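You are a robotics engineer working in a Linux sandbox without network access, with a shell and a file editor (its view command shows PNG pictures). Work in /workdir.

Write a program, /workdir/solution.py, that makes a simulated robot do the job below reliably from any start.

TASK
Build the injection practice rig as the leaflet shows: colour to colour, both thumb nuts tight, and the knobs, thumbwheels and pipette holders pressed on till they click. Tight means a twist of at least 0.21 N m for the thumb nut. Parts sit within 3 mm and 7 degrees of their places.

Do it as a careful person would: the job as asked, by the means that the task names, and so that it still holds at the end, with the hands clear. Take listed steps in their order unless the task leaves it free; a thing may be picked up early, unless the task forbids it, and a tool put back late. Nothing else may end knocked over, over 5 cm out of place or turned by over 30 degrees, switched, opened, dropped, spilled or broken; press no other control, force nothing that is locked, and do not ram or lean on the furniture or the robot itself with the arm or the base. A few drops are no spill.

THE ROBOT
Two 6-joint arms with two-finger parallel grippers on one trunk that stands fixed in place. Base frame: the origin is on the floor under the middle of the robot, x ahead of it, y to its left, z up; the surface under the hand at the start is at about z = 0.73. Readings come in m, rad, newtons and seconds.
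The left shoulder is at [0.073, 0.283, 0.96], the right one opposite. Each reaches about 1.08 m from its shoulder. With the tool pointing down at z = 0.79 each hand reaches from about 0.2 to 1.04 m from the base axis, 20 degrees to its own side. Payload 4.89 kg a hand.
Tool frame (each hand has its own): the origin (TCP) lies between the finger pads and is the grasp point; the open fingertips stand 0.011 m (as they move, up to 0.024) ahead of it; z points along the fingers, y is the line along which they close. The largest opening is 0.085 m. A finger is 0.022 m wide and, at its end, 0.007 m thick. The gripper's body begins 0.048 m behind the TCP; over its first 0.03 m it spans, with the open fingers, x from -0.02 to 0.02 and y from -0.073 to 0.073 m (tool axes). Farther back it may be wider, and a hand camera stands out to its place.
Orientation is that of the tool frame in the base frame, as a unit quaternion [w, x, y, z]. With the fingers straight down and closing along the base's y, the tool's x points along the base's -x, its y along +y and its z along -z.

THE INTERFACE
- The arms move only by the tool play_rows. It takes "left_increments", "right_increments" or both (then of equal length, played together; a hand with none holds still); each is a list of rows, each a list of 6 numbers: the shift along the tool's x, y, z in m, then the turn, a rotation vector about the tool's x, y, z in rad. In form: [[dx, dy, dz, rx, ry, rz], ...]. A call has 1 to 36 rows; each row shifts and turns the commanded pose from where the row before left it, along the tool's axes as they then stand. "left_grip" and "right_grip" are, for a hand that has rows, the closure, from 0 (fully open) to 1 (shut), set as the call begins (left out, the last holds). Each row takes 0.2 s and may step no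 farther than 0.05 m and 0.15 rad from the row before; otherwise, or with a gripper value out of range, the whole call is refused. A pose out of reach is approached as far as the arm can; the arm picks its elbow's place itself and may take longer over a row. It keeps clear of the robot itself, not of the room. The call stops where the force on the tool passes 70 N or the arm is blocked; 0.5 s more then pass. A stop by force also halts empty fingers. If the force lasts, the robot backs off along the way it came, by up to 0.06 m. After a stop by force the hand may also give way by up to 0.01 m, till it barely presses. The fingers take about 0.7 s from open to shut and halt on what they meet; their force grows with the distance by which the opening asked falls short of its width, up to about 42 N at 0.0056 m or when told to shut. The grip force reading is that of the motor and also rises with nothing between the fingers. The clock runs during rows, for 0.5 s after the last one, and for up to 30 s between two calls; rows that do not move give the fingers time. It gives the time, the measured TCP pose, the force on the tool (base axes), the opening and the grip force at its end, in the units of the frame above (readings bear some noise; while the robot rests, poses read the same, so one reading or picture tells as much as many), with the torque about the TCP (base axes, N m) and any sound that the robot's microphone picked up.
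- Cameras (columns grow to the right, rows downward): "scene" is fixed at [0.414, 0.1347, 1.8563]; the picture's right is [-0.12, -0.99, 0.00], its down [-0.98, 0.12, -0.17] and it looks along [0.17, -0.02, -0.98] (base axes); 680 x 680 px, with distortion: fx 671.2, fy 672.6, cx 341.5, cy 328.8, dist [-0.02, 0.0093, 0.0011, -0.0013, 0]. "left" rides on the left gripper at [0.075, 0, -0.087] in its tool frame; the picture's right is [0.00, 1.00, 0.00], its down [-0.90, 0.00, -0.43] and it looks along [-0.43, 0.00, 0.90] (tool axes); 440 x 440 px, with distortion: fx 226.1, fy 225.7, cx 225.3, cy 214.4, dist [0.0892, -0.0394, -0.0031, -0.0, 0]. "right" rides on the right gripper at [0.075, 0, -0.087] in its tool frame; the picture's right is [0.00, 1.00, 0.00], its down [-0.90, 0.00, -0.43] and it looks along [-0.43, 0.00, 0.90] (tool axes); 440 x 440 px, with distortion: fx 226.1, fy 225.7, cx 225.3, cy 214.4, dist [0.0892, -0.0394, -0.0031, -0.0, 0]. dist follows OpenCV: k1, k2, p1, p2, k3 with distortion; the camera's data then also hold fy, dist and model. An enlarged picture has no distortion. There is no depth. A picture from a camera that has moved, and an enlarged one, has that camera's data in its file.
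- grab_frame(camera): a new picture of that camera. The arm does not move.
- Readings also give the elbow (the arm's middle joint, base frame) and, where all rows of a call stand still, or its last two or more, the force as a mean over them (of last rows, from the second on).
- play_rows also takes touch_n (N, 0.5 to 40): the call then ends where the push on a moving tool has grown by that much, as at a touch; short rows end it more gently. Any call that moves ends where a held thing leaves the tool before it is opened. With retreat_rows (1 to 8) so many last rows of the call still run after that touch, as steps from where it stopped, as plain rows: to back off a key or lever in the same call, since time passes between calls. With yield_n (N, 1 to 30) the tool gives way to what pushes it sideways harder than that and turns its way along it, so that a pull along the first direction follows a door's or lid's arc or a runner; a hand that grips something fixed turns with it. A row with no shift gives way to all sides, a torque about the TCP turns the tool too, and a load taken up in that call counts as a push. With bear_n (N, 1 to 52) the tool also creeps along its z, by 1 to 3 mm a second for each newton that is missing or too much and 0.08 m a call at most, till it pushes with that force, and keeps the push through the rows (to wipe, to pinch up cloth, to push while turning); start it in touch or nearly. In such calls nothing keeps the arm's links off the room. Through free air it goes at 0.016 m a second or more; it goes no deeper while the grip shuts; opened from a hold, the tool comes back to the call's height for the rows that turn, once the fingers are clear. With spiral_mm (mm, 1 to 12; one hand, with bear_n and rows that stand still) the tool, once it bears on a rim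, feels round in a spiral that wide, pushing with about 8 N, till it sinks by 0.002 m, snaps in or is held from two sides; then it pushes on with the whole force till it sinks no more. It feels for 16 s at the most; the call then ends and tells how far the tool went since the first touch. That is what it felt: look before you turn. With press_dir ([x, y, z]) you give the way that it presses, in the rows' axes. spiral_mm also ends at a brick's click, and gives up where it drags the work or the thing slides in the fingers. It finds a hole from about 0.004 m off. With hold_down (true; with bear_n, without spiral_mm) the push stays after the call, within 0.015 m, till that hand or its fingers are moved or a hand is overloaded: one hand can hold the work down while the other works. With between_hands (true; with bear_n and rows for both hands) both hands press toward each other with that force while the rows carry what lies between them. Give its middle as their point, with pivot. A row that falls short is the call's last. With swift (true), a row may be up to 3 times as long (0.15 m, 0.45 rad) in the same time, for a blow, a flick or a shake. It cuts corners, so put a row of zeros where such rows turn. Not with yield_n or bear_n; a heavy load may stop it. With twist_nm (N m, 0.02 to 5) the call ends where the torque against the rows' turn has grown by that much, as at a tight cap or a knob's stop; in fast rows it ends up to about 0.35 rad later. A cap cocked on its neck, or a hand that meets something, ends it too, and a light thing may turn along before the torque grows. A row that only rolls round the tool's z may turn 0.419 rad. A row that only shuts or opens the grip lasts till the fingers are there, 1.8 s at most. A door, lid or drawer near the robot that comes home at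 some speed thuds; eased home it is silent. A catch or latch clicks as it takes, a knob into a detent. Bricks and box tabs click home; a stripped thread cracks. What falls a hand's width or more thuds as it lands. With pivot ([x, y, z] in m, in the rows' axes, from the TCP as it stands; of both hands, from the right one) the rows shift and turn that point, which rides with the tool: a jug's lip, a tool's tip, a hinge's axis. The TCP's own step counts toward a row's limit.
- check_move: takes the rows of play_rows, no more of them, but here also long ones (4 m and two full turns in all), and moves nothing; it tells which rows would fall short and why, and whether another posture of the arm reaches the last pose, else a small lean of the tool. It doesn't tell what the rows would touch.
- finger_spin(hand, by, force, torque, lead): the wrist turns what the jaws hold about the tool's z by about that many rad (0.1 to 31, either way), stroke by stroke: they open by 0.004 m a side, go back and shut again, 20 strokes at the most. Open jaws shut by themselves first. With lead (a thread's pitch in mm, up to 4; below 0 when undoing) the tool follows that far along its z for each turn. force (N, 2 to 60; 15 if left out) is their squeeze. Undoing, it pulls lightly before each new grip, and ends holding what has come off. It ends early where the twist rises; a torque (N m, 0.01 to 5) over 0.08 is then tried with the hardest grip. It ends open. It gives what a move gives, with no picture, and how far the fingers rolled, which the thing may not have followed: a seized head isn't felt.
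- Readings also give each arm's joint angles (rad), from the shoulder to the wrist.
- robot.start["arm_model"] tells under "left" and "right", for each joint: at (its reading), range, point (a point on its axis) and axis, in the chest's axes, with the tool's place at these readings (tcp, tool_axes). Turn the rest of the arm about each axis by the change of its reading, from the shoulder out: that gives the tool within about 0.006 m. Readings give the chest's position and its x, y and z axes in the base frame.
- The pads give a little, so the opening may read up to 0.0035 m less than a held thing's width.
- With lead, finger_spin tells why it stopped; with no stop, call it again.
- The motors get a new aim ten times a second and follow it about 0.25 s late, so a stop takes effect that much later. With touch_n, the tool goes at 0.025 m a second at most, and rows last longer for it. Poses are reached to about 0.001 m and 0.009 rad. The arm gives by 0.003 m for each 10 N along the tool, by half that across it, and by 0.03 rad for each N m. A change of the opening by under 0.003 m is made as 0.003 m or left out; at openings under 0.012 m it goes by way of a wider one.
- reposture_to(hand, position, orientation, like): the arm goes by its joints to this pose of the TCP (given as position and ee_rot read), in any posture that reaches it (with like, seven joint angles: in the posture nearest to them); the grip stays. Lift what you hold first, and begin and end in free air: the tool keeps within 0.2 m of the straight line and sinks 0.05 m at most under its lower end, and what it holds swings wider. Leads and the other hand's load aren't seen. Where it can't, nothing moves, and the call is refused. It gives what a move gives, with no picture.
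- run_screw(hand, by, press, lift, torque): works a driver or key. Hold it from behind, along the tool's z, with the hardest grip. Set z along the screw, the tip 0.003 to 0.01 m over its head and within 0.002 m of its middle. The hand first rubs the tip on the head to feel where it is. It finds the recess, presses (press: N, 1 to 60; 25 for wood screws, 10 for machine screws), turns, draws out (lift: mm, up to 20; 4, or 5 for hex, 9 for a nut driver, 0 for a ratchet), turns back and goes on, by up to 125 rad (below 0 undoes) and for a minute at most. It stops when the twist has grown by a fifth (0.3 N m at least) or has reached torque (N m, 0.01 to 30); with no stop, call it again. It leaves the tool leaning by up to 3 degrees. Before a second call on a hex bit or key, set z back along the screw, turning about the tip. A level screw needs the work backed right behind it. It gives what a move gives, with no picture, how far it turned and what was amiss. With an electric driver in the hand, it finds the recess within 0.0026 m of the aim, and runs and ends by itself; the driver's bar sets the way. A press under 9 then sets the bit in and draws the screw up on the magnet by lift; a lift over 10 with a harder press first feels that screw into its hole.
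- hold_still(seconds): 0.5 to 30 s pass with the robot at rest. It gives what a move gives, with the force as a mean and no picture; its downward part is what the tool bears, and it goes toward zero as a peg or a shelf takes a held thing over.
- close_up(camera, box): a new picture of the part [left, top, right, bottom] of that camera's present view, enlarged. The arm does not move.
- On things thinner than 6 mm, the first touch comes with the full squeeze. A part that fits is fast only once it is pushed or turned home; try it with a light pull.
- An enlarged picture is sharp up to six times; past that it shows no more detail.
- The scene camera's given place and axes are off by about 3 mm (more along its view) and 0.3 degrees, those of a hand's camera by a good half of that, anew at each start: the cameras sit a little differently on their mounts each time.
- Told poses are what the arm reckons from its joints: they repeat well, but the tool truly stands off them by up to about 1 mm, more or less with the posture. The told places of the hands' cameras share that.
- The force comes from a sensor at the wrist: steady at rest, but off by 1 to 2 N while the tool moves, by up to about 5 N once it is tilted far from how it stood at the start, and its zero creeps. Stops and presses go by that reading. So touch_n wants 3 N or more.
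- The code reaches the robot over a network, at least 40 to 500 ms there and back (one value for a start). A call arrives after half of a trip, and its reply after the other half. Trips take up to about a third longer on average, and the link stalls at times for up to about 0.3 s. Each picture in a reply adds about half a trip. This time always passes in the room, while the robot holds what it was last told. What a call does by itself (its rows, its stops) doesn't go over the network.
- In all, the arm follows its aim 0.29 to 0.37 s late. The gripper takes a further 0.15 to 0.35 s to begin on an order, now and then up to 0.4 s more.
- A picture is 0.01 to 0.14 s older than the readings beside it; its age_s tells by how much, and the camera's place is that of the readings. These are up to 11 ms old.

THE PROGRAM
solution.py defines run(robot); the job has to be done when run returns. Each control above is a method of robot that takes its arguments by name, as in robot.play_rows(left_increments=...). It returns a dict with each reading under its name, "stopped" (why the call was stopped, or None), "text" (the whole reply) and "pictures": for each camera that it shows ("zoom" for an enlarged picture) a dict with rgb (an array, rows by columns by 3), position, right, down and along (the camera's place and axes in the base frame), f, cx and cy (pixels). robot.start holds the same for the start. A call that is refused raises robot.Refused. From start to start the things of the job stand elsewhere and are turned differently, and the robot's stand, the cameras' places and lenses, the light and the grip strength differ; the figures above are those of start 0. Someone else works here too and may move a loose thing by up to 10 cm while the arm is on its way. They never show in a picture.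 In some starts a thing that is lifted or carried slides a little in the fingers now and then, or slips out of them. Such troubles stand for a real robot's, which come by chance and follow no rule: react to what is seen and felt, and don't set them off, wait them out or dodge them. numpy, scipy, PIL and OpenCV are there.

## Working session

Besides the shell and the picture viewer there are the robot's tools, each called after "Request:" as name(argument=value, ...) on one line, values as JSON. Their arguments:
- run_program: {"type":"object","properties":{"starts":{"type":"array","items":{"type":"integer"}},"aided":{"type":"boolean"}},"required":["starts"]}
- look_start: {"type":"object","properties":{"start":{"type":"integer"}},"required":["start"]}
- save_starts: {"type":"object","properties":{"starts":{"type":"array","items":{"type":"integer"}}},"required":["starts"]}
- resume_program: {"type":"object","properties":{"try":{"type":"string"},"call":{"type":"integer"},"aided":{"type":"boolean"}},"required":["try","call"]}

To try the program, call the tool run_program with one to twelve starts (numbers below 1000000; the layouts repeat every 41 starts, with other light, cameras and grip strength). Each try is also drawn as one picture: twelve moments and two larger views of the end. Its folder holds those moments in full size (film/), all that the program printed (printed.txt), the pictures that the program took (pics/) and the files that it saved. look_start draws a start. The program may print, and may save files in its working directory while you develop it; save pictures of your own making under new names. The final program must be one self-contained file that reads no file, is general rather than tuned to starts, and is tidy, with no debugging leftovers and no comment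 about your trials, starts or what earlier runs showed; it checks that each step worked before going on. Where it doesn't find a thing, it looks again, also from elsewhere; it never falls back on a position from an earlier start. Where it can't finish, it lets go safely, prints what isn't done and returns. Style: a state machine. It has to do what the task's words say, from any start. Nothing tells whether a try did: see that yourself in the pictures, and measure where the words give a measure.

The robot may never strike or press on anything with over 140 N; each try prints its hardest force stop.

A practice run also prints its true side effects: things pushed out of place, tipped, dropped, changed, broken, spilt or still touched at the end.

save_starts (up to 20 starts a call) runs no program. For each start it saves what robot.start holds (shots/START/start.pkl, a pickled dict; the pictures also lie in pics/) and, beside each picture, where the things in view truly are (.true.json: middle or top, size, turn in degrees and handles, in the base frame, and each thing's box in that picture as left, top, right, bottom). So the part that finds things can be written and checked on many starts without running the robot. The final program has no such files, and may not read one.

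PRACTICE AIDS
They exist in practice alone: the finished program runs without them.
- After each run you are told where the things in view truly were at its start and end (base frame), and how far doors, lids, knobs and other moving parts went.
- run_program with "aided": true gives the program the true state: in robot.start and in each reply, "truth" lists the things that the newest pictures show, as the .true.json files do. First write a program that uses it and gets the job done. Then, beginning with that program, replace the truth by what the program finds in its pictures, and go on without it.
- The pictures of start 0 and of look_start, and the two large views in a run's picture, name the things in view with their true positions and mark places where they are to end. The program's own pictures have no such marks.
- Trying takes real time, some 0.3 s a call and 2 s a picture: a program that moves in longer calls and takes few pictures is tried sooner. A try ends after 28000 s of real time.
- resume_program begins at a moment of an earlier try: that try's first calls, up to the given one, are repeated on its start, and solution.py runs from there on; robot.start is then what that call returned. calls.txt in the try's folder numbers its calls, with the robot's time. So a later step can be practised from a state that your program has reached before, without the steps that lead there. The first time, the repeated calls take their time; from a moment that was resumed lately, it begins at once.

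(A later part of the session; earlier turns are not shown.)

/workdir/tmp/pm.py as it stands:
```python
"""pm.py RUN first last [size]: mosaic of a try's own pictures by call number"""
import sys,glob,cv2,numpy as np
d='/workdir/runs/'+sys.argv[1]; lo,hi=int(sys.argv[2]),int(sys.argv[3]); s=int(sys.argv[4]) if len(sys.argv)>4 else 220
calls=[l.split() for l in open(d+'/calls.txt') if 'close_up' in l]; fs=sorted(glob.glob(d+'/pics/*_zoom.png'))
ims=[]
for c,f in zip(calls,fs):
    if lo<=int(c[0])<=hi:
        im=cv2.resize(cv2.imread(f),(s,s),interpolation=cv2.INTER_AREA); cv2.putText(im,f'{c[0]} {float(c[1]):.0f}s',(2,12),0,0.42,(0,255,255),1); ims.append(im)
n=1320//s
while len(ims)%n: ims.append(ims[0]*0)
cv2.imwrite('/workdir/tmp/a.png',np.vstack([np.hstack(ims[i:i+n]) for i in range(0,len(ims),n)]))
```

View /workdir/tmp/a.png

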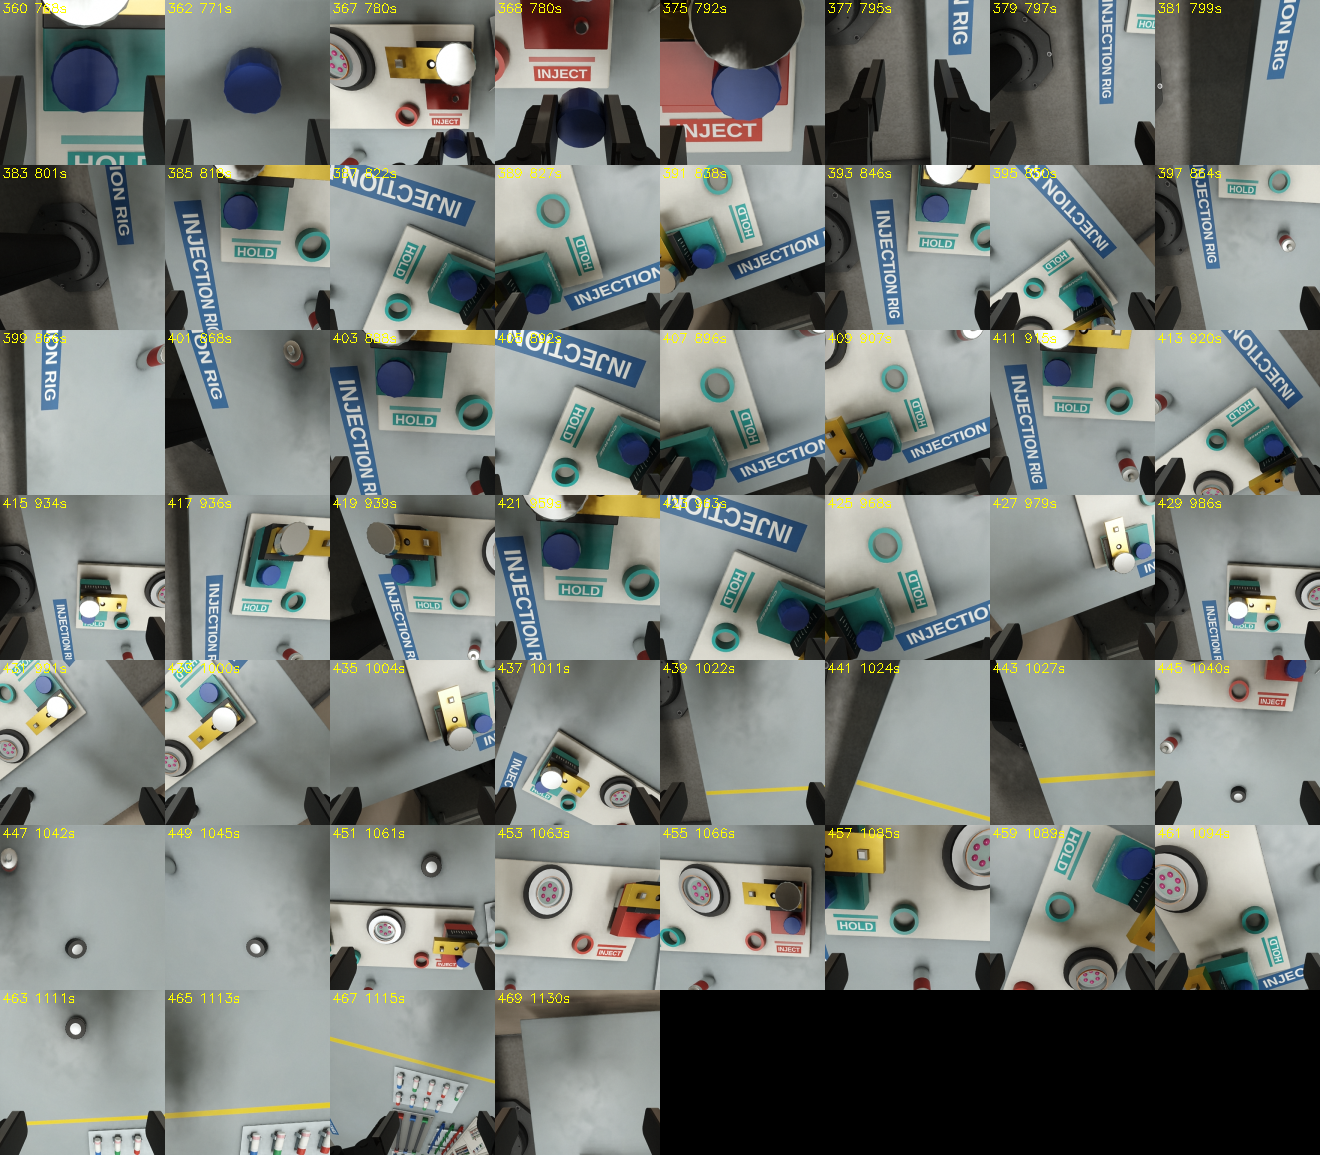

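```bash
cd /workdir && python tmp/pm.py 038_start36 470 640 132; cat src/35_find.py
```

```text
# ---------------------------------------------------------------- finding parts

LEVEL = (3, 3, 0.01, 0.01, 0.01, 10)
ANYHOW = (3, 3, 3, 10, 10, 10)


def best_first(matches):
    return sorted(matches, key=lambda m: -m.evidence)


def refined(views, kind, frame, spread, known, reaches=(3.5, 2.5, 1.7, 1.2, 0.8, 0.6)):
    """The match that a fit from this pose comes to; the spread is meant along the base's axes."""
    shape, centre = kind.shape, apply(frame, kind.shape.middle)
    near = [(other, place) for other, place in known
            if norm(place[:2, 3] - centre[:2]) < other.reach + shape.reach + 0.06]
    scale = kind.cell / 0.0015
    frame = fit(views, shape, frame, spread, np.multiply(reaches, scale), near, pose(*centre))
    return Match(views, shape, frame, near, max(0.7, reaches[-1] * scale))


def level_matches(views, kind, frames, known):
    """Fits that keep the height and lean of these poses, also from the turns in which the kind looks much the same."""
    return best_first(refined(views, kind, frame @ pose(yaw=turn), LEVEL, known)
                      for frame in frames for turn in kind.doubles)


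def find_bench(views):
    frames = Layer(views, (0.55, 0.15, BENCH_Z), 0.8, BENCH.cell).search(BENCH, 1, np.arange(-20, 20, 0.7) * DEG)
    return fit(views, BENCH.shape, frames[0], (10, 10, 0.1, 0.01, 0.01, 1), (10, 6, 4, 4))


def find_leaflet(views, bench):
    layer = Layer(views, apply(bench, [0.58, 0.37, LEAFLET.face]), 0.15, LEAFLET.cell)
    frames = [fit(views, LEAFLET.shape, frame @ pose(y=slide), (5, 20, 0.1, 0.01, 0.01, 1), (12, 6, 4, 4))
              for frame in layer.search(LEAFLET, 8, yaw_of(bench) + np.arange(-18, 18, 0.7) * DEG)
              for slide in (-0.016, 0, 0.016)]
    return max(frames, key=lambda frame: Match(views, LEAFLET.shape, frame, reach=4).merit)


class Survey:
    """Views of a stretch of the bench, in which things that stand upright are sought."""

    def __init__(self, views, middle, half):
        self.views, self.middle, self.half = views, middle, half

    def matches(self, kind, count, known):
        layer = Layer(self.views, (*self.middle[:2], BENCH_Z + kind.face), self.half, kind.cell)
        return level_matches(self.views, kind, layer.search(kind, count), known)

    def best(self, kind, known=()):
        match = self.matches(kind, 4, known)[0]
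        if match.merit < 0.4:
            raise Trouble(f"the {kind.name} is not in sight")
        return match.frame


def find_racked(views, kind, rack):
    """The pose of a pipette holder on one end of the rack."""
    ends = [rack @ pose(yaw=flip) @ pose(-0.095, 0, 0.0583) for flip in (0, np.pi)]
    layers = [Layer(views, apply(end, kind.face * UP), 0.04, kind.cell) for end in ends]
    frames = [frame @ pitch(4 * DEG) for end, layer in zip(ends, layers)
              for frame in layer.search(kind, 2, yaw_of(end) + np.arange(-15, 16, 5) * DEG)]
    return best_first(refined(views, kind, frame, LEVEL, ()) for frame in frames)[0].frame


def find_base_again(views, frame, known):
    """The match for the base, which may have slid a little; in doubt it is fitted from places round about too."""
    def fitted(shift):
        return refined(views, BASE, frame @ pose(*shift), (2, 2, 0.7, 0.1, 0.1, 0.7), known, (1.2, 0.8, 0.4, 0.3, 0.2))

    match = fitted((0, 0, 0))
    return match if match.merit > 0.8 else max([match, *map(fitted, around(0.005, 0))], key=lambda m: m.merit)


def find_held(views, kind, tool, held):
    """The match for a part in the fingers: either about as it was taken, or slid down between them."""
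    ranked = []
    for slide in np.arange(0, max(2 * kind.half[2] - kind.grip, 0.016), 0.003):
        spread = (0.3, 0.5, 2, 0.5, 2, 0.5) if slide else (1.5, 0.5, 0.2, 0.5, 0.7, 0.5)
        frame = fit(views, kind.shape, raised(tool @ held, -slide), spread, (2, 1.2, 0.7, 0.5, 0.4), (), tool)
        match = Match(views, kind.shape, frame, (), 0.4)
        aside = norm(match.centre[:2] - apply(tool @ held, kind.shape.middle)[:2])
        ranked.append((match.merit - 0.04 * bool(slide) - 0.01 * (aside / MM) ** 2, match))
    return max(ranked, key=lambda pair: pair[0])[1]


def settled(views, kind, match, known):
    """A match's pose, laid exactly flat where it nearly is so. A riser is the same either way up, and a knob nearly."""
    frame, flipped = match.frame, match.frame @ about(kind.shape.middle, DOWN)
    if kind is RISER and frame[2, 2] < 0:
        frame = flipped
    if kind is KNOB:
        frame = best_first(Match(views, KNOB_BORE, way_up, known, 0.9) for way_up in (frame, flipped))[0].frame
    up = frame[2, :3]
    flat = up * (1, 1, 0) if kind.is_round and abs(up[2]) < 0.5 else np.round(up)
    if up @ flat < np.cos(4 * DEG) * norm(flat):
        return frame
    level = about(match.centre, upended(frame[:3, :3] @ flat)) @ frame
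    height = apply(level, kind.shape.skin)[:, 2].min() - BENCH_Z
    if height < 0.003:
        level = refined(views, kind, raised(level, -height), LEVEL, known)
    else:
        level = refined(views, kind, level, (3, 3, 3, 0.01, 0.01, 10), known)
    return level.frame if level.merit > match.merit - 0.04 else frame


def find_near(views, kind, frame, half, known, count=1):
    """Matches for a thing that lies as it did, but may have been shifted and turned, though not end for end."""
    centre = apply(frame, kind.shape.middle)
    found = Pile(views, kind.shape, centre, half, known).search([(frame[2, :3], centre[2])], 45, count)
    found = [other for other in found if other[:3, 2] @ frame[:3, 2] > 0]
    return level_matches(views, kind, [frame, *distinct(kind, found, count + 1, 1)], known)


def find_anyhow(views, kind, middle, half, known, guesses=()):
    """Matches for a thing that may lie anyhow on the bench or on the known things, or stand upright at any height."""
    pile = Pile(views, kind.shape, middle, half, known)
    lies = [(UP, BENCH_Z + level * pile.cell) for level in range(4, pile.levels - 4, 2)]
    for lean in np.arange(0, 181, 15) * DEG:
        count = 1 if kind.is_round else max(1, 4 * round(6 * np.sin(lean)))
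        lies += [(np.array(up), None) for up in around(np.sin(lean), np.cos(lean), count)]
    frames = [*guesses, *distinct(kind, pile.search(lies, 30, 2), 32, 6 if half > 0.03 else 20)]
    matches = best_first(refined(views, kind, frame, ANYHOW, known) for frame in frames)
    flips = np.c_[np.zeros((5, 3)), [(180, 0, 0), (0, 180, 0), (0, 0, 180), (90, 0, 0), (-90, 0, 0)]] * DEG
    jolts = np.vstack([np.eye(6), -np.eye(6)]) * np.repeat([0.005, 0.3], 3)
    for changes, count in ((flips, 3), (jolts, 2), (flips, 1)):
        frames = [match.frame @ about(kind.shape.middle, twist(change))
                  for match in matches[:count] for change in changes]
        matches = best_first(matches + [refined(views, kind, frame, ANYHOW, known) for frame in frames])
    return matches


def distinct(kind, frames, count, each):
    """The first few poses that differ from each other, with at most so many at each place."""
    kept = []
    for frame in frames:
        centre = apply(frame, kind.shape.middle)
        near = [np.diag(frame[:3, :3].T @ other[:3, :3]) for other, place in kept if norm(centre - place) < 0.012]
        if len(near) < each and all((same[2] if kind.is_round else np.abs(same).min()) < 0.93 for same in near):
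            kept.append((frame, centre))
        if len(kept) == count:
            break
    return [frame for frame, _ in kept]
```

View /workdir/tmp/a.png

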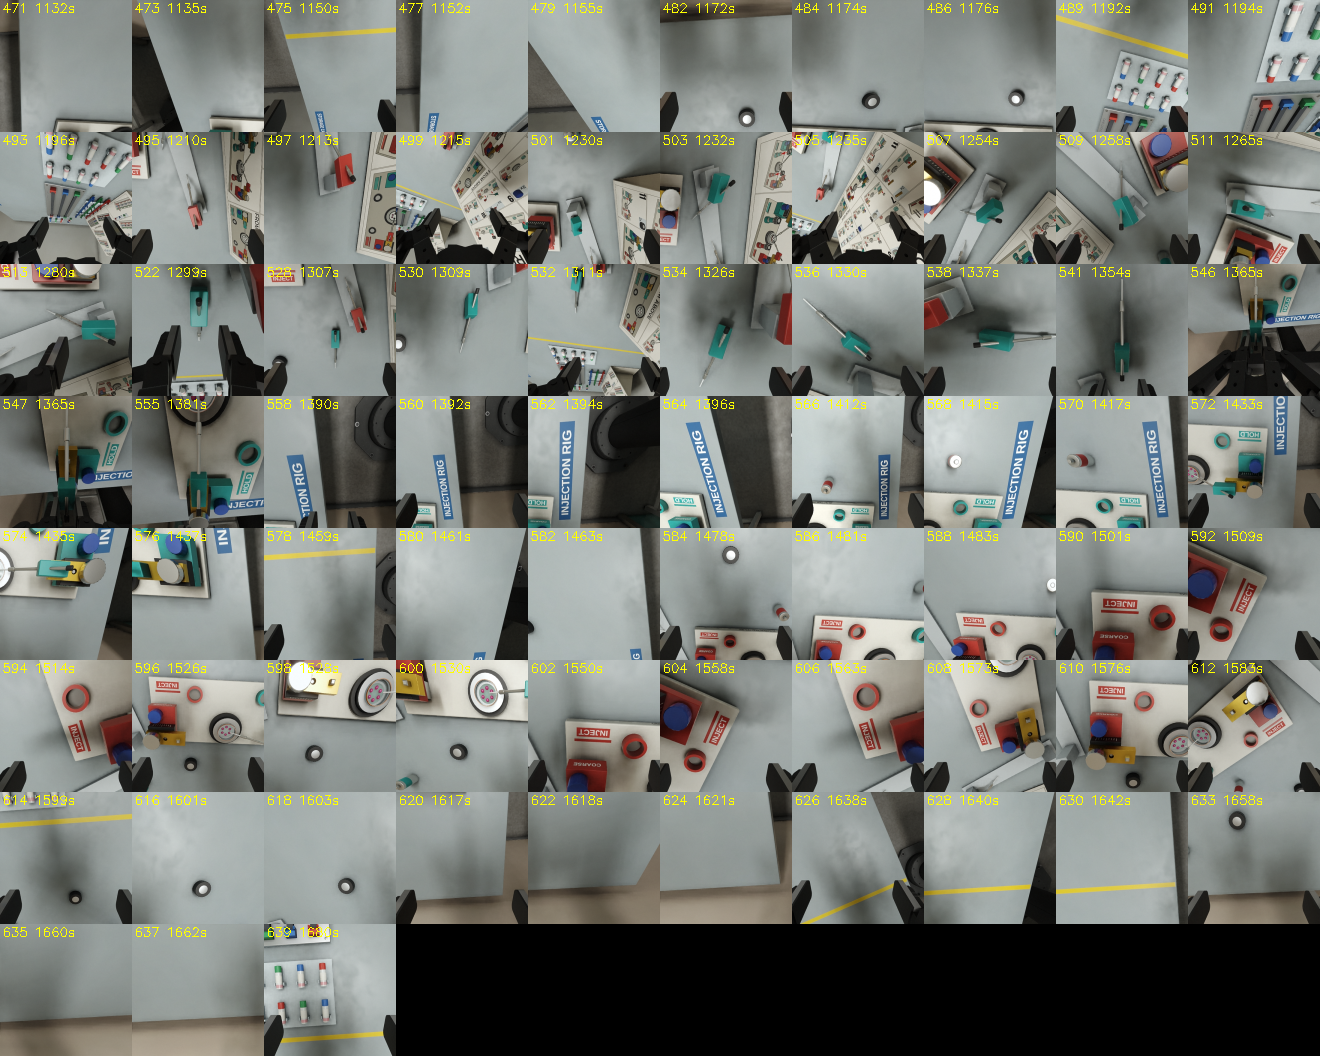

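View /workdir/runs/038_start36/film.png

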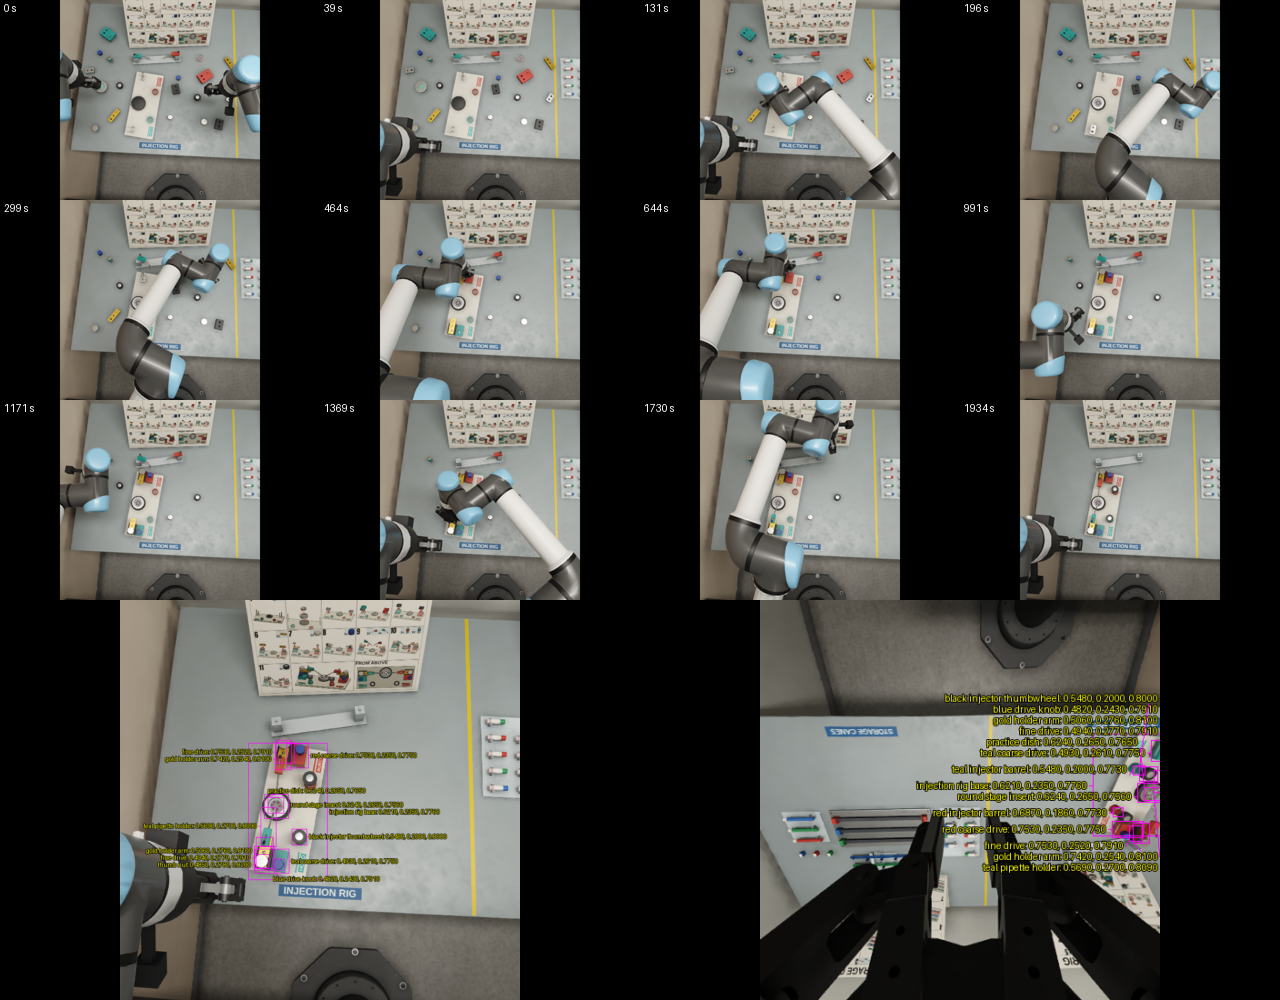

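```bash
cd /workdir && cat dev/load.py; ls dev; grep -n "RACK" -A8 src/25_kit.py | head -60; cat src/30_vision.py
```

```text
UPTO='60'
exec(open('/workdir/dev/core.py').read())
import os,json,io,zlib,base64
np.set_printoptions(precision=2,suppress=True,linewidth=170)
_KINDS = {k.name: k for v in list(globals().values()) for k in (v.values() if isinstance(v, dict) and v is not globals() else [v]) if isinstance(k, Kind)}
Job.trace=lambda *a,**k: None
def rundir(p): return '/workdir/runs/'+p if os.path.isdir('/workdir/runs/'+p) else sorted(glob.glob('/workdir/runs/'+p+'*'))[0]
def states(p): return [l.split() for l in open(rundir(p)+'/states.txt')]
def jobof(row):
    class U(pickle.Unpickler):
        def persistent_load(s, p): return {'kind': lambda: _KINDS[p[1]], 'robot': lambda: None, 'cls': lambda: globals()[p[1]]}[p[0]]()
    return U(io.BytesIO(zlib.decompress(base64.b64decode(row[3])))).load()
def picnums(p): return sorted(int(f.split('/')[-1].split('_')[0]) for f in glob.glob(rundir(p)+'/pics/*_zoom.png'))
def viewof(p,n,arm,opening):
    f=glob.glob(rundir(p)+f'/pics/*{n:03d}_zoom.png')[0]; j=json.load(open(f[:-3]+'json')); j['rgb']=cv2.imread(f)[:,:,::-1]
    v=View(j,arm); v.tool=v.told@inv(arm.mount); v.riders=[(hand_shape(round(opening/MM)),v.tool)]; return v
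U6=np.repeat([MM,DEG],3)
@functools.lru_cache(None)
def _cams(p): return {n: np.array(json.load(open(glob.glob(rundir(p)+f'/pics/*{n:03d}_zoom.json')[0]))['position']) for n in picnums(p)}
def pics_at(p,arm): return [n for n,c in _cams(p).items() if norm(c-(arm.tool@arm.mount)[:3,3])<0.0007]
brief.py
cam0.py
colstat.py
core.py
dropdata.py
dry.py
dry2.sh
dryview.py
ed.py
hook.py
lib0.py
load.py
m_base.py
m_holder.py
m_parts.py
measure.py
mosaic.py
replay.py
resume.py
t_bench.py
t_cal.py
t_drop.py
t_exam.py
t_hand.py
t_leaf.py
t_plan.py
t_plan2.py
t_search.py
t_survey.py
tri.py
x_drop.py
x_fall.py
x_probe.py
x_pull.py
x_reach.py
x_slip.py
x_survey.py
x_wall.py
203:RACK = Kind("rack", rack_shape(), 3, 180, 3)
204-INSERT = Kind("stage insert", insert_shape(), 13, 0, grip=5.5, slant=15, depth=4.6)
205-DISH = Kind("dish", dish_shape(), 3, 60, doubles=(-20, 0, 20), grip=4.5, slant=15, depth=4)
206-RISER = Kind("riser", block(44, 26, 14, "grey", 0.4, [(10, 0, 4.88), (-10, 0, 3.99)]), 13, 180, doubles=(0, 180),
207-             depth=78, spare=7)
208-FINE = Kind("fine drive", fine_shape(), 17, 180, doubles=(0, 180), depth=42)
209-GOLD = Kind("gold arm", gold_shape(), 13, 360, grip=2.5, depth=24)
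210-NUT = Kind("thumb nut", nut_shape(), 17, 0, depth=12, spare=7.5)
211-KNOB = Kind("knob", puck(11.8, 18, "blue", 11.4, bore=4.7), 17, 0, slant=23, depth=9, spare=1.5, button=(0, 18, 0))


# ---------------------------------------------------------------- pictures

HUES = {"red": 30, "gold": 76, "teal": 200, "blue": 254, "pink": 0}


def likeness(rgb, colour):
    """How well pixels match a named colour, from 0 to 1."""
    red, green, blue = np.moveaxis(rgb, -1, 0)
    value = np.maximum(np.maximum(red, green), blue)
    a, b = (red - green) / (value + 10), ((red + green) / 2 - blue) / (value + 10)
    vivid = np.clip((np.hypot(a, b) - 0.18) / 0.11, 0, 1)
    if colour == "steel":
        return 1 - vivid
    if colour == "grey":
        return (1 - vivid) * np.clip((value - 35) / 35, 0, 1)
    if colour == "black":
        return (1 - vivid) * np.clip((140 - value) / 50, 0, 1)
    return vivid * np.clip((30 - np.abs(wrap(np.arctan2(b, a) - HUES[colour] * DEG)) / DEG) / 12, 0, 1)


def camera_pose(picture):
    frame = pose(*picture["position"])
    frame[:3, :3] = Rotation.from_matrix(np.stack([picture[k] for k in ("right", "down", "along")], 1)).as_matrix()
    return frame


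def sample(image, pixels):
    pixels = pixels.astype(np.float32)
    return cv2.remap(image, pixels[..., 0], pixels[..., 1], cv2.INTER_LINEAR, borderMode=cv2.BORDER_REPLICATE)


def halved(image):
    return cv2.resize(image, (len(image) // 2,) * 2, interpolation=cv2.INTER_AREA)


class View:
    """An undistorted picture, the place of its camera, and the shapes that rode in front of it."""

    def __init__(self, picture, arm=None, riders=()):
        self.told, self.arm, self.riders = camera_pose(picture), arm, list(riders)
        self.f, self.centre = picture["f"], np.array([picture["cx"], picture["cy"]])
        self.packed = cv2.GaussianBlur(picture["rgb"].astype(np.uint16) * 256, (0, 0), 0.7)
        self.size = len(self.packed)

    @property
    def image(self):
        return self.packed / np.float32(256)

    def colours_at(self, pixels):
        return sample(self.packed, pixels) / np.float32(256)

    @property
    def camera(self):
        return self.told @ self.arm.correction if self.arm else self.told

    def project(self, points):
        seen = apply(inv(self.camera), points)
        depth = np.maximum(seen[:, 2], 1e-3)
        return seen[:, :2] / depth[:, None] * self.f + self.centre, depth

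    def rays(self, pixels):
        return np.concatenate([(pixels - self.centre) / self.f, np.ones(pixels.shape[:-1] + (1,))], -1)

    def shows(self, points, blockers, own=()):
        """Which of the points are in the picture, and hidden neither by the blockers nor by their own shape."""
        eye = self.camera[:3, 3]
        pixels, depth = self.project(points)
        shown = (depth > 0.02) & (pixels > 5).all(1) & (pixels < self.size - 6).all(1)
        for screens, grow in ((own, -0.00015), (self.riders, 0.0005), (blockers, 0.0005)):
            for shape, frame in screens:
                if shown.any():
                    inward = inv(frame)
                    shown[shown] = ~shape.hides(apply(inward, eye), apply(inward, points[shown]), grow)
        return shown

    def edges(self, shape, frame, reach, blockers):
        """Seeks the picture's edge within reach of each edge point of a shape.

        Gives the points, the way in which they would move across their edges (pixels per m), the offsets
        found (pixels), the clearness of each edge (0 to 1), each point's share where several coincide, and the scale.
        """
        camera = self.camera
        points, tangents = shape.outline(apply(inv(frame), camera[:3, 3]))
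        shown = self.shows(apply(frame, points), blockers, [(shape, frame)])
        if shown.sum() < 4:
            return None
        points, tangents = apply(frame, points[shown]), tangents[shown] @ frame[:3, :3].T
        pixels, depth = self.project(points)
        along = self.project(points + 1e-4 * tangents)[0] - pixels
        along /= norm(along, axis=1, keepdims=True) + 1e-12
        across = np.c_[-along[:, 1], along[:, 0]]
        scale = self.f / np.median(depth)
        span = int(max(2, np.ceil(reach * scale)))
        steps = np.arange(-span - 2, span + 3)
        line = pixels[:, None] + steps[:, None] * across[:, None]
        profile = sum(self.colours_at(line + k * along[:, None]) for k in (-1.5, 0, 1.5)) / 3
        slope = norm(profile[:, 2:] - profile[:, :-2], axis=2) / (profile.mean((1, 2))[:, None] + 25)
        a, b, c = slope[:, :-2], slope[:, 1:-1], slope[:, 2:]
        merit = np.where((b >= a) & (b > c), b / (b + 0.15), 0) * np.exp(-(steps[2:-2] / (span + 1)) ** 2)
        best = np.arange(len(merit)), merit.argmax(1)
        a, b, c = a[best], b[best], c[best]
        offset = np.clip(steps[2:-2][best[1]] + 0.5 * (a - c) / np.minimum(a - 2 * b + c, -1e-6), -span - 1, span + 1)
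        clear = np.clip((b - 0.025) / 0.07, 0, 1) * (merit[best] > 0) * (1 - (offset / (span + 1)) ** 2) ** 2
        ways = np.c_[across * self.f, -(across * (pixels - self.centre)).sum(1)] / depth[:, None] @ camera[:3, :3].T
        share = 1 / np.maximum(1 - cdist(pixels, pixels) / (0.8 * shape.step * MM * scale), 0).sum(1)
        return points, ways, offset, clear, share, scale

    def field(self, name, cell):
        """One feature for the search ("open", "edges" or a colour), halved in size and smoothed to a cell's width."""
        ray = self.camera[:3, :3] @ self.rays(np.full(2, self.size / 2))
        width = max(0.4 * cell * self.f * max(-ray[2], 0.3) / (self.camera[2, 3] - BENCH_Z), 0.5)
        if name == "edges":
            feature = self.crests * np.float32(5 * width)
        else:
            feature = self.openness if name == "open" else likeness(halved(self.image), name)
        return cv2.GaussianBlur(feature, (0, 0), width)

    def openness(self):
        """Where the picture looks down on the bench, past the fingers."""
        grid = np.stack(np.meshgrid(*[(np.arange(44) + 0.5) * self.size / 44] * 2), -1).reshape(-1, 2)
        far, eye = apply(self.camera, self.rays(grid)), self.camera[:3, 3]
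        hidden = far[:, 2] > eye[2] - 0.3
        for shape, frame in self.riders:
            hidden |= shape.hides(apply(inv(frame), eye), apply(inv(frame), far), 0.001)
        return cv2.resize((~hidden).reshape(44, 44).astype(np.float32), (self.size // 2,) * 2)

    def crests(self):
        """The picture's edges as arrows: their length tells the clearness, their angle twice the level heading."""
        smooth = cv2.GaussianBlur(self.image, (0, 0), 0.7)
        gx, gy = cv2.Sobel(smooth, -1, 1, 0, scale=0.25), cv2.Sobel(smooth, -1, 0, 1, scale=0.25)
        xx, xy, yy = (gx * gx).sum(2), (gx * gy).sum(2), (gy * gy).sum(2)
        strength = np.sqrt(xx + yy) / (smooth.mean(2) + 25)
        angle = 0.5 * np.arctan2(2 * xy, xx - yy)
        across = np.stack([np.cos(angle), np.sin(angle)], -1)
        grid = np.stack(np.meshgrid(*[np.arange(self.size, dtype=np.float32)] * 2), -1)
        crest = (strength >= sample(strength, grid + across)) & (strength > sample(strength, grid - across))
        normal = np.dstack([across * self.f, -(across * (grid - self.centre)).sum(2)]) @ self.camera[:2, :3].T
        double = 2 * np.arctan2(normal[..., 1], normal[..., 0])
        amount = crest * np.clip((strength - 0.015) / 0.08, 0, 1)
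        return halved(np.dstack([amount * np.cos(double), amount * np.sin(double)]).astype(np.float32))


# ---------------------------------------------------------------- finding and measuring

class Layer:
    """Several views laid over each other on one level plane, as a square map in which shapes are sought."""

    def __init__(self, views, middle, half, cell):
        self.views, self.cell = views, cell
        self.size = 2 * int(half / cell) + 1
        self.corner = np.array(middle) - np.array([1, 1, 0]) * (self.size // 2) * cell

    def map(self, name):
        total, weights = 0.0, 1e-3
        for view in self.views:
            inward = inv(view.camera)
            lens = np.array([[view.f, 0, view.centre[0] - 0.5], [0, view.f, view.centre[1] - 0.5], [0, 0, 2]])
            warp = lens @ np.c_[inward[:3, :2] * self.cell, apply(inward, self.corner)]
            weight, value = (cv2.warpPerspective(view.field(n, self.cell), warp, (self.size, self.size),
                                                 flags=cv2.INTER_LINEAR | cv2.WARP_INVERSE_MAP) for n in ("open", name))
            weight = weight[..., None] ** 2
            total, weights = total + weight * np.atleast_3d(value), weights + weight
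        mean = total / weights
        return mean / np.maximum(norm(mean, axis=2, keepdims=True), 1)

    def headings(self):
        """For each of eight headings, a map of how clearly an edge runs that way."""
        edges = self.map("edges")
        return [-edges[..., 0] * np.float32(np.cos(a)) - edges[..., 1] * np.float32(np.sin(a))
                for a in np.arange(8) * np.pi / 4]

    def search(self, kind, count, yaws=None):
        """The likeliest poses of a kind whose face lies in this layer."""
        shape = kind.shape
        on_face = (np.abs(shape.points[:, 2] - kind.face) < 1.7 * self.cell) & (np.abs(shape.tangents[:, 2]) < 0.1)
        keep = np.flatnonzero(on_face)[::max(1, on_face.sum() // 60)]
        points, headings = shape.points[keep], np.arctan2(shape.tangents[keep, 1], shape.tangents[keep, 0])
        spots = [(c, p) for c, group in shape.spots for p in group if abs(p[2] - kind.face) < 0.0105]
        extent = norm(shape.points[:, :2], axis=1).max()
        margin = int(extent / self.cell) + 2

        def padded(image, share):
            return np.pad((image * share * 20000).astype(np.int16), margin)

        share = (0.65 if spots else 1.0) / len(points)
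        bins = [padded(image, share) for image in self.headings()]
        colours = {c: padded(self.map(c)[..., 0], 0.35 / len(spots)) for c in {c for c, _ in spots}}
        if yaws is None:
            yaws = np.linspace(0, kind.turn, int(kind.turn * extent / (2 * self.cell)) + 1, endpoint=False)
        best, best_yaw = np.zeros((self.size, self.size), np.int16), np.zeros((self.size, self.size), np.float32)
        for yaw in yaws:
            score = np.zeros_like(best)
            images = [bins[i] for i in np.rint((headings + yaw) * 8 / np.pi).astype(int) % 8]
            images += [colours[c] for c, _ in spots]
            cells = np.rint(apply(pose(yaw=yaw), [*points, *(p for _, p in spots)]) / self.cell).astype(int) + margin
            for image, (x, y, _) in zip(images, cells):
                score += image[y:y + self.size, x:x + self.size]
            best_yaw[score > best] = yaw
            np.maximum(best, score, out=best)
        found = []
        for _ in range(count):
            y, x = np.unravel_index(best.argmax(), best.shape)
            found.append(pose(*(self.corner + (x * self.cell, y * self.cell, -kind.face)), best_yaw[y, x]))
            cv2.circle(best, (int(x), int(y)), 6, 0, -1)
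        return found


class Pile:
    """Layers at all heights over a patch, and the relief of the known things on it: for a shape that lies anyhow."""

    def __init__(self, views, shape, middle, half, known, cell=0.002):
        self.shape, self.cell = shape, cell
        self.margin = int(norm(shape.skin - shape.middle, axis=1).max() / cell) + 2
        self.count = 2 * int(half / cell) + 1
        half = (self.count // 2 + self.margin + 0.5) * cell
        self.ground = Layer(views, (*middle[:2], BENCH_Z), half, cell)
        self.relief = self.relief_of(known)
        self.colours = sorted({colour for colour, _ in shape.spots})
        self.levels = max(self.relief.max(), round((middle[2] - BENCH_Z) / cell)) + min(2 * self.margin, 36)
        self.maps = np.zeros((self.levels + 3 * self.margin, 8 + len(self.colours), *self.relief.shape), np.int8)
        for level, maps in enumerate(self.maps[self.margin:][:self.levels]):
            layer = Layer(views, (*middle[:2], BENCH_Z + level * cell), half, cell)
            maps[:] = 100 * np.array(layer.headings() + [layer.map(colour)[..., 0] for colour in self.colours])

    def relief_of(self, known):
        """The height, in cells, at which a thing would come to lie on each cell; it passes under what overhangs."""
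        relief = np.zeros((self.ground.size,) * 2, np.int16)
        hulls = [(apply(frame, hull) - self.ground.corner) / self.cell
                 for shape, frame in known for hull in shape.hulls]
        for hull in sorted(hulls, key=lambda h: h[:, 2].min()):
            outline = cv2.convexHull(np.rint(hull[:, :2]).astype(np.int32))
            top = cv2.fillConvexPoly(np.zeros_like(relief), outline, round(hull[:, 2].max()))
            np.maximum(relief, top, out=relief, where=relief > hull[:, 2].min() - 0.016 / self.cell)
        return relief

    def template(self, up):
        """With this direction up, from the shape's middle: edges seen from above, their headings, the underside."""
        shape, turn = self.shape, upended(up)[:3, :3]
        eye = shape.middle + 0.3 * np.asarray(up)
        points, tangents = shape.outline(eye)
        keep = np.flatnonzero(~shape.hides(eye, points, -0.00015) & (np.abs(tangents @ up) < 0.75))
        flat = (points[keep] @ turn.T)[:, :2]
        shares = np.cumsum(1 / np.maximum(1 - cdist(flat, flat) / 0.003, 0).sum(1))
        keep = keep[np.searchsorted(shares, (np.arange(48) + 0.5) / 48 * shares[-1])]
        tangents = tangents[keep] @ turn.T
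        under = shape.skin[~shape.hides(2 * shape.middle - eye, shape.skin, -0.0005)]
        under = (under[::len(under) // 70 + 1] - shape.middle) @ turn.T
        under[:, :2] *= np.maximum(1 - self.cell / (norm(under[:, :2], axis=1, keepdims=True) + 1e-9), 0)
        return (points[keep] - shape.middle) @ turn.T, np.arctan2(tangents[:, 1], tangents[:, 0]), under

    def search(self, lies, turns, count):
        """The likeliest poses, best first.

        A lie is the shape's direction that is up, and the height of its middle (None: resting on the relief).
        """
        size, margin, cell = self.ground.size, self.margin, self.cell
        rows, columns = np.mgrid[:self.count, :self.count] + margin
        flat, stride = self.maps.ravel(), self.maps[0].size
        found = []
        for up, height in lies:
            points, headings, under = self.template(up)
            spots = apply(upended(up), np.vstack([group for _, group in self.shape.spots]) - self.shape.middle)
            colours = [8 + self.colours.index(colour) for colour, group in self.shape.spots for _ in group]
            for yaw in np.arange(turns) * 2 * np.pi / turns:
                turn = pose(yaw=yaw)
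                level = np.full(rows.shape, 0 if height is None else round((height - BENCH_Z) / cell), np.int16)
                for x, y, z in np.rint(apply(turn, under) / cell).astype(int).tolist() if height is None else ():
                    np.maximum(level, self.relief[y + margin:, x + margin:][:self.count, :self.count] - z, out=level)
                cells = (level.astype(int) * stride + (rows - margin) * size + columns - margin).ravel()
                channels = np.r_[np.rint((headings + yaw) * 8 / np.pi).astype(int) % 8, colours]
                offsets = np.rint(apply(turn, np.vstack([points, spots])) / cell).astype(int) + margin
                starts = offsets @ (1, size, stride)
                votes = np.array([flat[start:].take(cells, mode="clip") for start in starts + channels * size ** 2])
                score = sum(share / len(part) * part.sum(0, np.int16)
                            for share, part in zip((0.007, 0.003), np.split(votes, [len(points)])))
                score = score.reshape(rows.shape)
                for _ in range(count):
                    y, x = np.unravel_index(score.argmax(), score.shape)
                    place = self.ground.corner + cell * np.array([x + margin, y + margin, level[y, x]])
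                    found.append((score[y, x], pose(*place, yaw) @ upended(up) @ pose(*-self.shape.middle)))
                    cv2.circle(score, (int(x), int(y)), 8, 0, -1)
        return [frame for _, frame in sorted(found, key=lambda f: -f[0])]


def fit(views, shape, frame, spread, reaches, blockers=(), axes=None):
    """Moves a shape till its edges lie on those of the views.

    Spread tells, in mm and degrees about the axes, how far it may be off; reaches, how far each round seeks for edges.
    """
    axes = frame if axes is None else axes
    stiffness = np.diag(1 / (np.array(spread) * np.repeat([MM, DEG], 3)) ** 2)
    change, moved = np.zeros(6), frame
    for reach in reaches:
        normal, pull = stiffness.copy(), -stiffness @ change
        for view in views:
            seen = view.edges(shape, moved, reach * MM, blockers)
            if seen:
                slopes, offset, weight = equations(seen, axes)
                normal += slopes.T @ (slopes * weight[:, None])
                pull += slopes.T @ (weight * offset)
        change = change + np.linalg.solve(normal, pull)
        moved = axes @ twist(change) @ inv(axes) @ frame
    return moved


def equations(seen, axes):
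    """For edges that were seen: how they move with a shift and turn about the axes, their offsets and weights."""
    points, ways, offset, clear, _, scale = seen
    ways = ways @ axes[:3, :3]
    weight = clear / (0.5 + (0.00015 * scale) ** 2) * min(1, 30 / (clear.sum() + 1))
    return np.c_[ways, np.cross(apply(inv(axes), points), ways)], offset, weight


class Match:
    """How well views bear a pose out: merit from 0 to 1, and evidence, which also grows with the edge in sight."""

    def __init__(self, views, shape, frame, blockers=(), reach=0.7):
        self.frame, self.centre = frame, apply(frame, shape.middle)
        clear, self.extent, colours = 0.0, 0.0, [[]]
        for view in views:
            seen = view.edges(shape, frame, reach * MM, blockers)
            if seen:
                clear, self.extent = clear + seen[3] @ seen[4], self.extent + seen[4].sum()
                for colour, points in shape.spots_from(apply(inv(frame), view.camera[:3, 3])):
                    points = apply(frame, points)
                    pixels = view.project(points)[0][view.shows(points, blockers)]
                    if len(pixels):
                        colours.append(likeness(view.colours_at(pixels[None])[0], colour))
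        colours = np.concatenate(colours)
        self.merit = clear / (self.extent + 4) * min(0.3 + 1.4 * (colours.sum() + 0.03) / (len(colours) + 0.1), 1)
        self.evidence = (self.merit - 0.3) * np.sqrt(self.extent)


def fit_with_camera(arm, views, shape, first, correction):
    """Fits the pose of a thing that stands level, seen from several sides, together with how the hand's camera sits."""
    spread = np.array([20, 20, 0.001, 0.02, 0.02, 5, 2, 2, 2, 0.25, 0.25, 0.25])
    stiffness = 1 / (spread * np.repeat([MM, DEG] * 2, 3)) ** 2
    change, frame, arm.correction = np.r_[np.zeros(6), untwist(correction)], first, correction
    for reach in (6, 5, 4, 4, 3, 3, 2, 1.5, 1, 0.7, 0.7):
        normal, pull = np.diag(stiffness), -stiffness * change
        for view in views:
            seen = view.edges(shape, frame, reach * MM, ())
            if seen:
                slopes, offset, weight = equations(seen, frame)
                slopes = np.c_[slopes, -equations(seen, view.camera)[0]]
                normal += slopes.T @ (slopes * weight[:, None])
                pull += slopes.T @ (weight * offset)
        change = change + np.linalg.solve(normal, pull)
        frame, arm.correction = first @ twist(change[:6]), twist(change[6:])
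    return Match(views, shape, frame), arm.correction


def calibrate(arm, views, shape, frame):
    """Sets a hand's camera right by the best of such fits, begun from several places; gives the thing's pose."""
    for _ in range(3):
        correction = arm.correction
        fits = [fit_with_camera(arm, views, shape, frame @ pose(*shift), correction)
                for shift in ((0, 0, 0), *around(0.006, 0, 4))]
        match, arm.correction = max(fits, key=lambda found: found[0].merit)
        frame = match.frame
        if match.merit > 0.88:
            break
    if match.merit < 0.7:
        raise Trouble("the pictures of the base do not agree")
    return frame
```

```bash
cd /workdir && head -50 runs/038_start36/calls.txt | tr '\n' ';'; ls runs/038_start36/pics | head -8; ls runs | tr '\n' ' '; df -h . | tail -1; nproc
```

```text
1 0.2 s close_up;2 0.3 s close_up;3 0.4 s close_up;4 3.5 s play_rows;5 5.7 s play_rows;6 5.8 s close_up;7 5.9 s close_up;8 6.0 s close_up;9 7.9 s play_rows;10 8.0 s close_up;11 8.1 s close_up;12 8.2 s close_up;13 10.1 s play_rows;14 10.1 s close_up;15 10.2 s close_up;16 10.3 s close_up;17 12.0 s play_rows;18 12.1 s close_up;19 12.2 s close_up;20 12.3 s close_up;21 15.8 s play_rows;22 17.8 s play_rows;23 17.9 s close_up;24 18.0 s close_up;25 19.9 s play_rows;26 19.9 s close_up;27 20.0 s close_up;28 21.9 s play_rows;29 22.0 s close_up;30 22.1 s close_up;31 23.8 s play_rows;32 23.8 s close_up;33 23.9 s close_up;34 28.7 s play_rows;35 28.7 s close_up;36 31.6 s play_rows;37 31.7 s close_up;38 34.6 s play_rows;39 34.6 s close_up;40 38.8 s play_rows;41 42.7 s play_rows;42 43.7 s play_rows;43 43.8 s close_up;44 46.7 s play_rows;45 46.7 s close_up;46 49.6 s play_rows;47 49.7 s close_up;48 83.5 s play_rows;49 84.8 s play_rows;50 88.3 s play_rows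;000_left.json
000_left.png
000_right.json
000_right.png
000_scene.json
000_scene.png
001_zoom.json
001_zoom.png
002_start0 004_start5 005_start5 006_start5 006_start8 007_start0 007_start1 007_start10 007_start12 007_start13 007_start14 007_start16 007_start19 007_start21 007_start22 007_start3 007_start5 008_start0 008_start12 008_start17 009_start1 010_start1 011_start1 011_start4 012_start1 013_start1 014_start1 014_start4 015_start0 015_start1 015_start2 015_start3 015_start5 015_start7 016_start0 016_start1 016_start2 016_start3 017_start11 017_start5 017_start7 017_start9 018_start3 019_start3 020_start3 021_start3 022_start3 023_start3 024_start3 025_start3 026_start3 027_start3 028_start3 029_start0 029_start1 029_start12 029_start2 030_start10 030_start13 030_start14 030_start15 030_start16 030_start19 030_start6 030_start8 031_start17 031_start18 031_start20 031_start21 031_start3 031_start4 031_start6 031_start8 032_start17 033_start17 034_start11 034_start18 034_start22 034_start23 034_start24 034_start5 034_start7 034_start9 035_start41 035_start42 035_start43 035_start44 035_start45 035_start47 035_start49 035_start51 035_start53 036_start54 036_start55 036_start56 036_start57 036_start58 036_start60 036_start61 036_start62 036_start66 037_start26 037_start27 037_start28 037_start29 037_start30 037_start31 037_start32 037_start33 037_start34 037_start35 037_start36 037_start37 038_start26 038_start27 038_start28 038_start30 038_start31 038_start32 038_start33 038_start34 038_start35 038_start36 038_start37 038_start38 039_start31 /dev/vda        252G  4.9G   77G   6% /
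2
```

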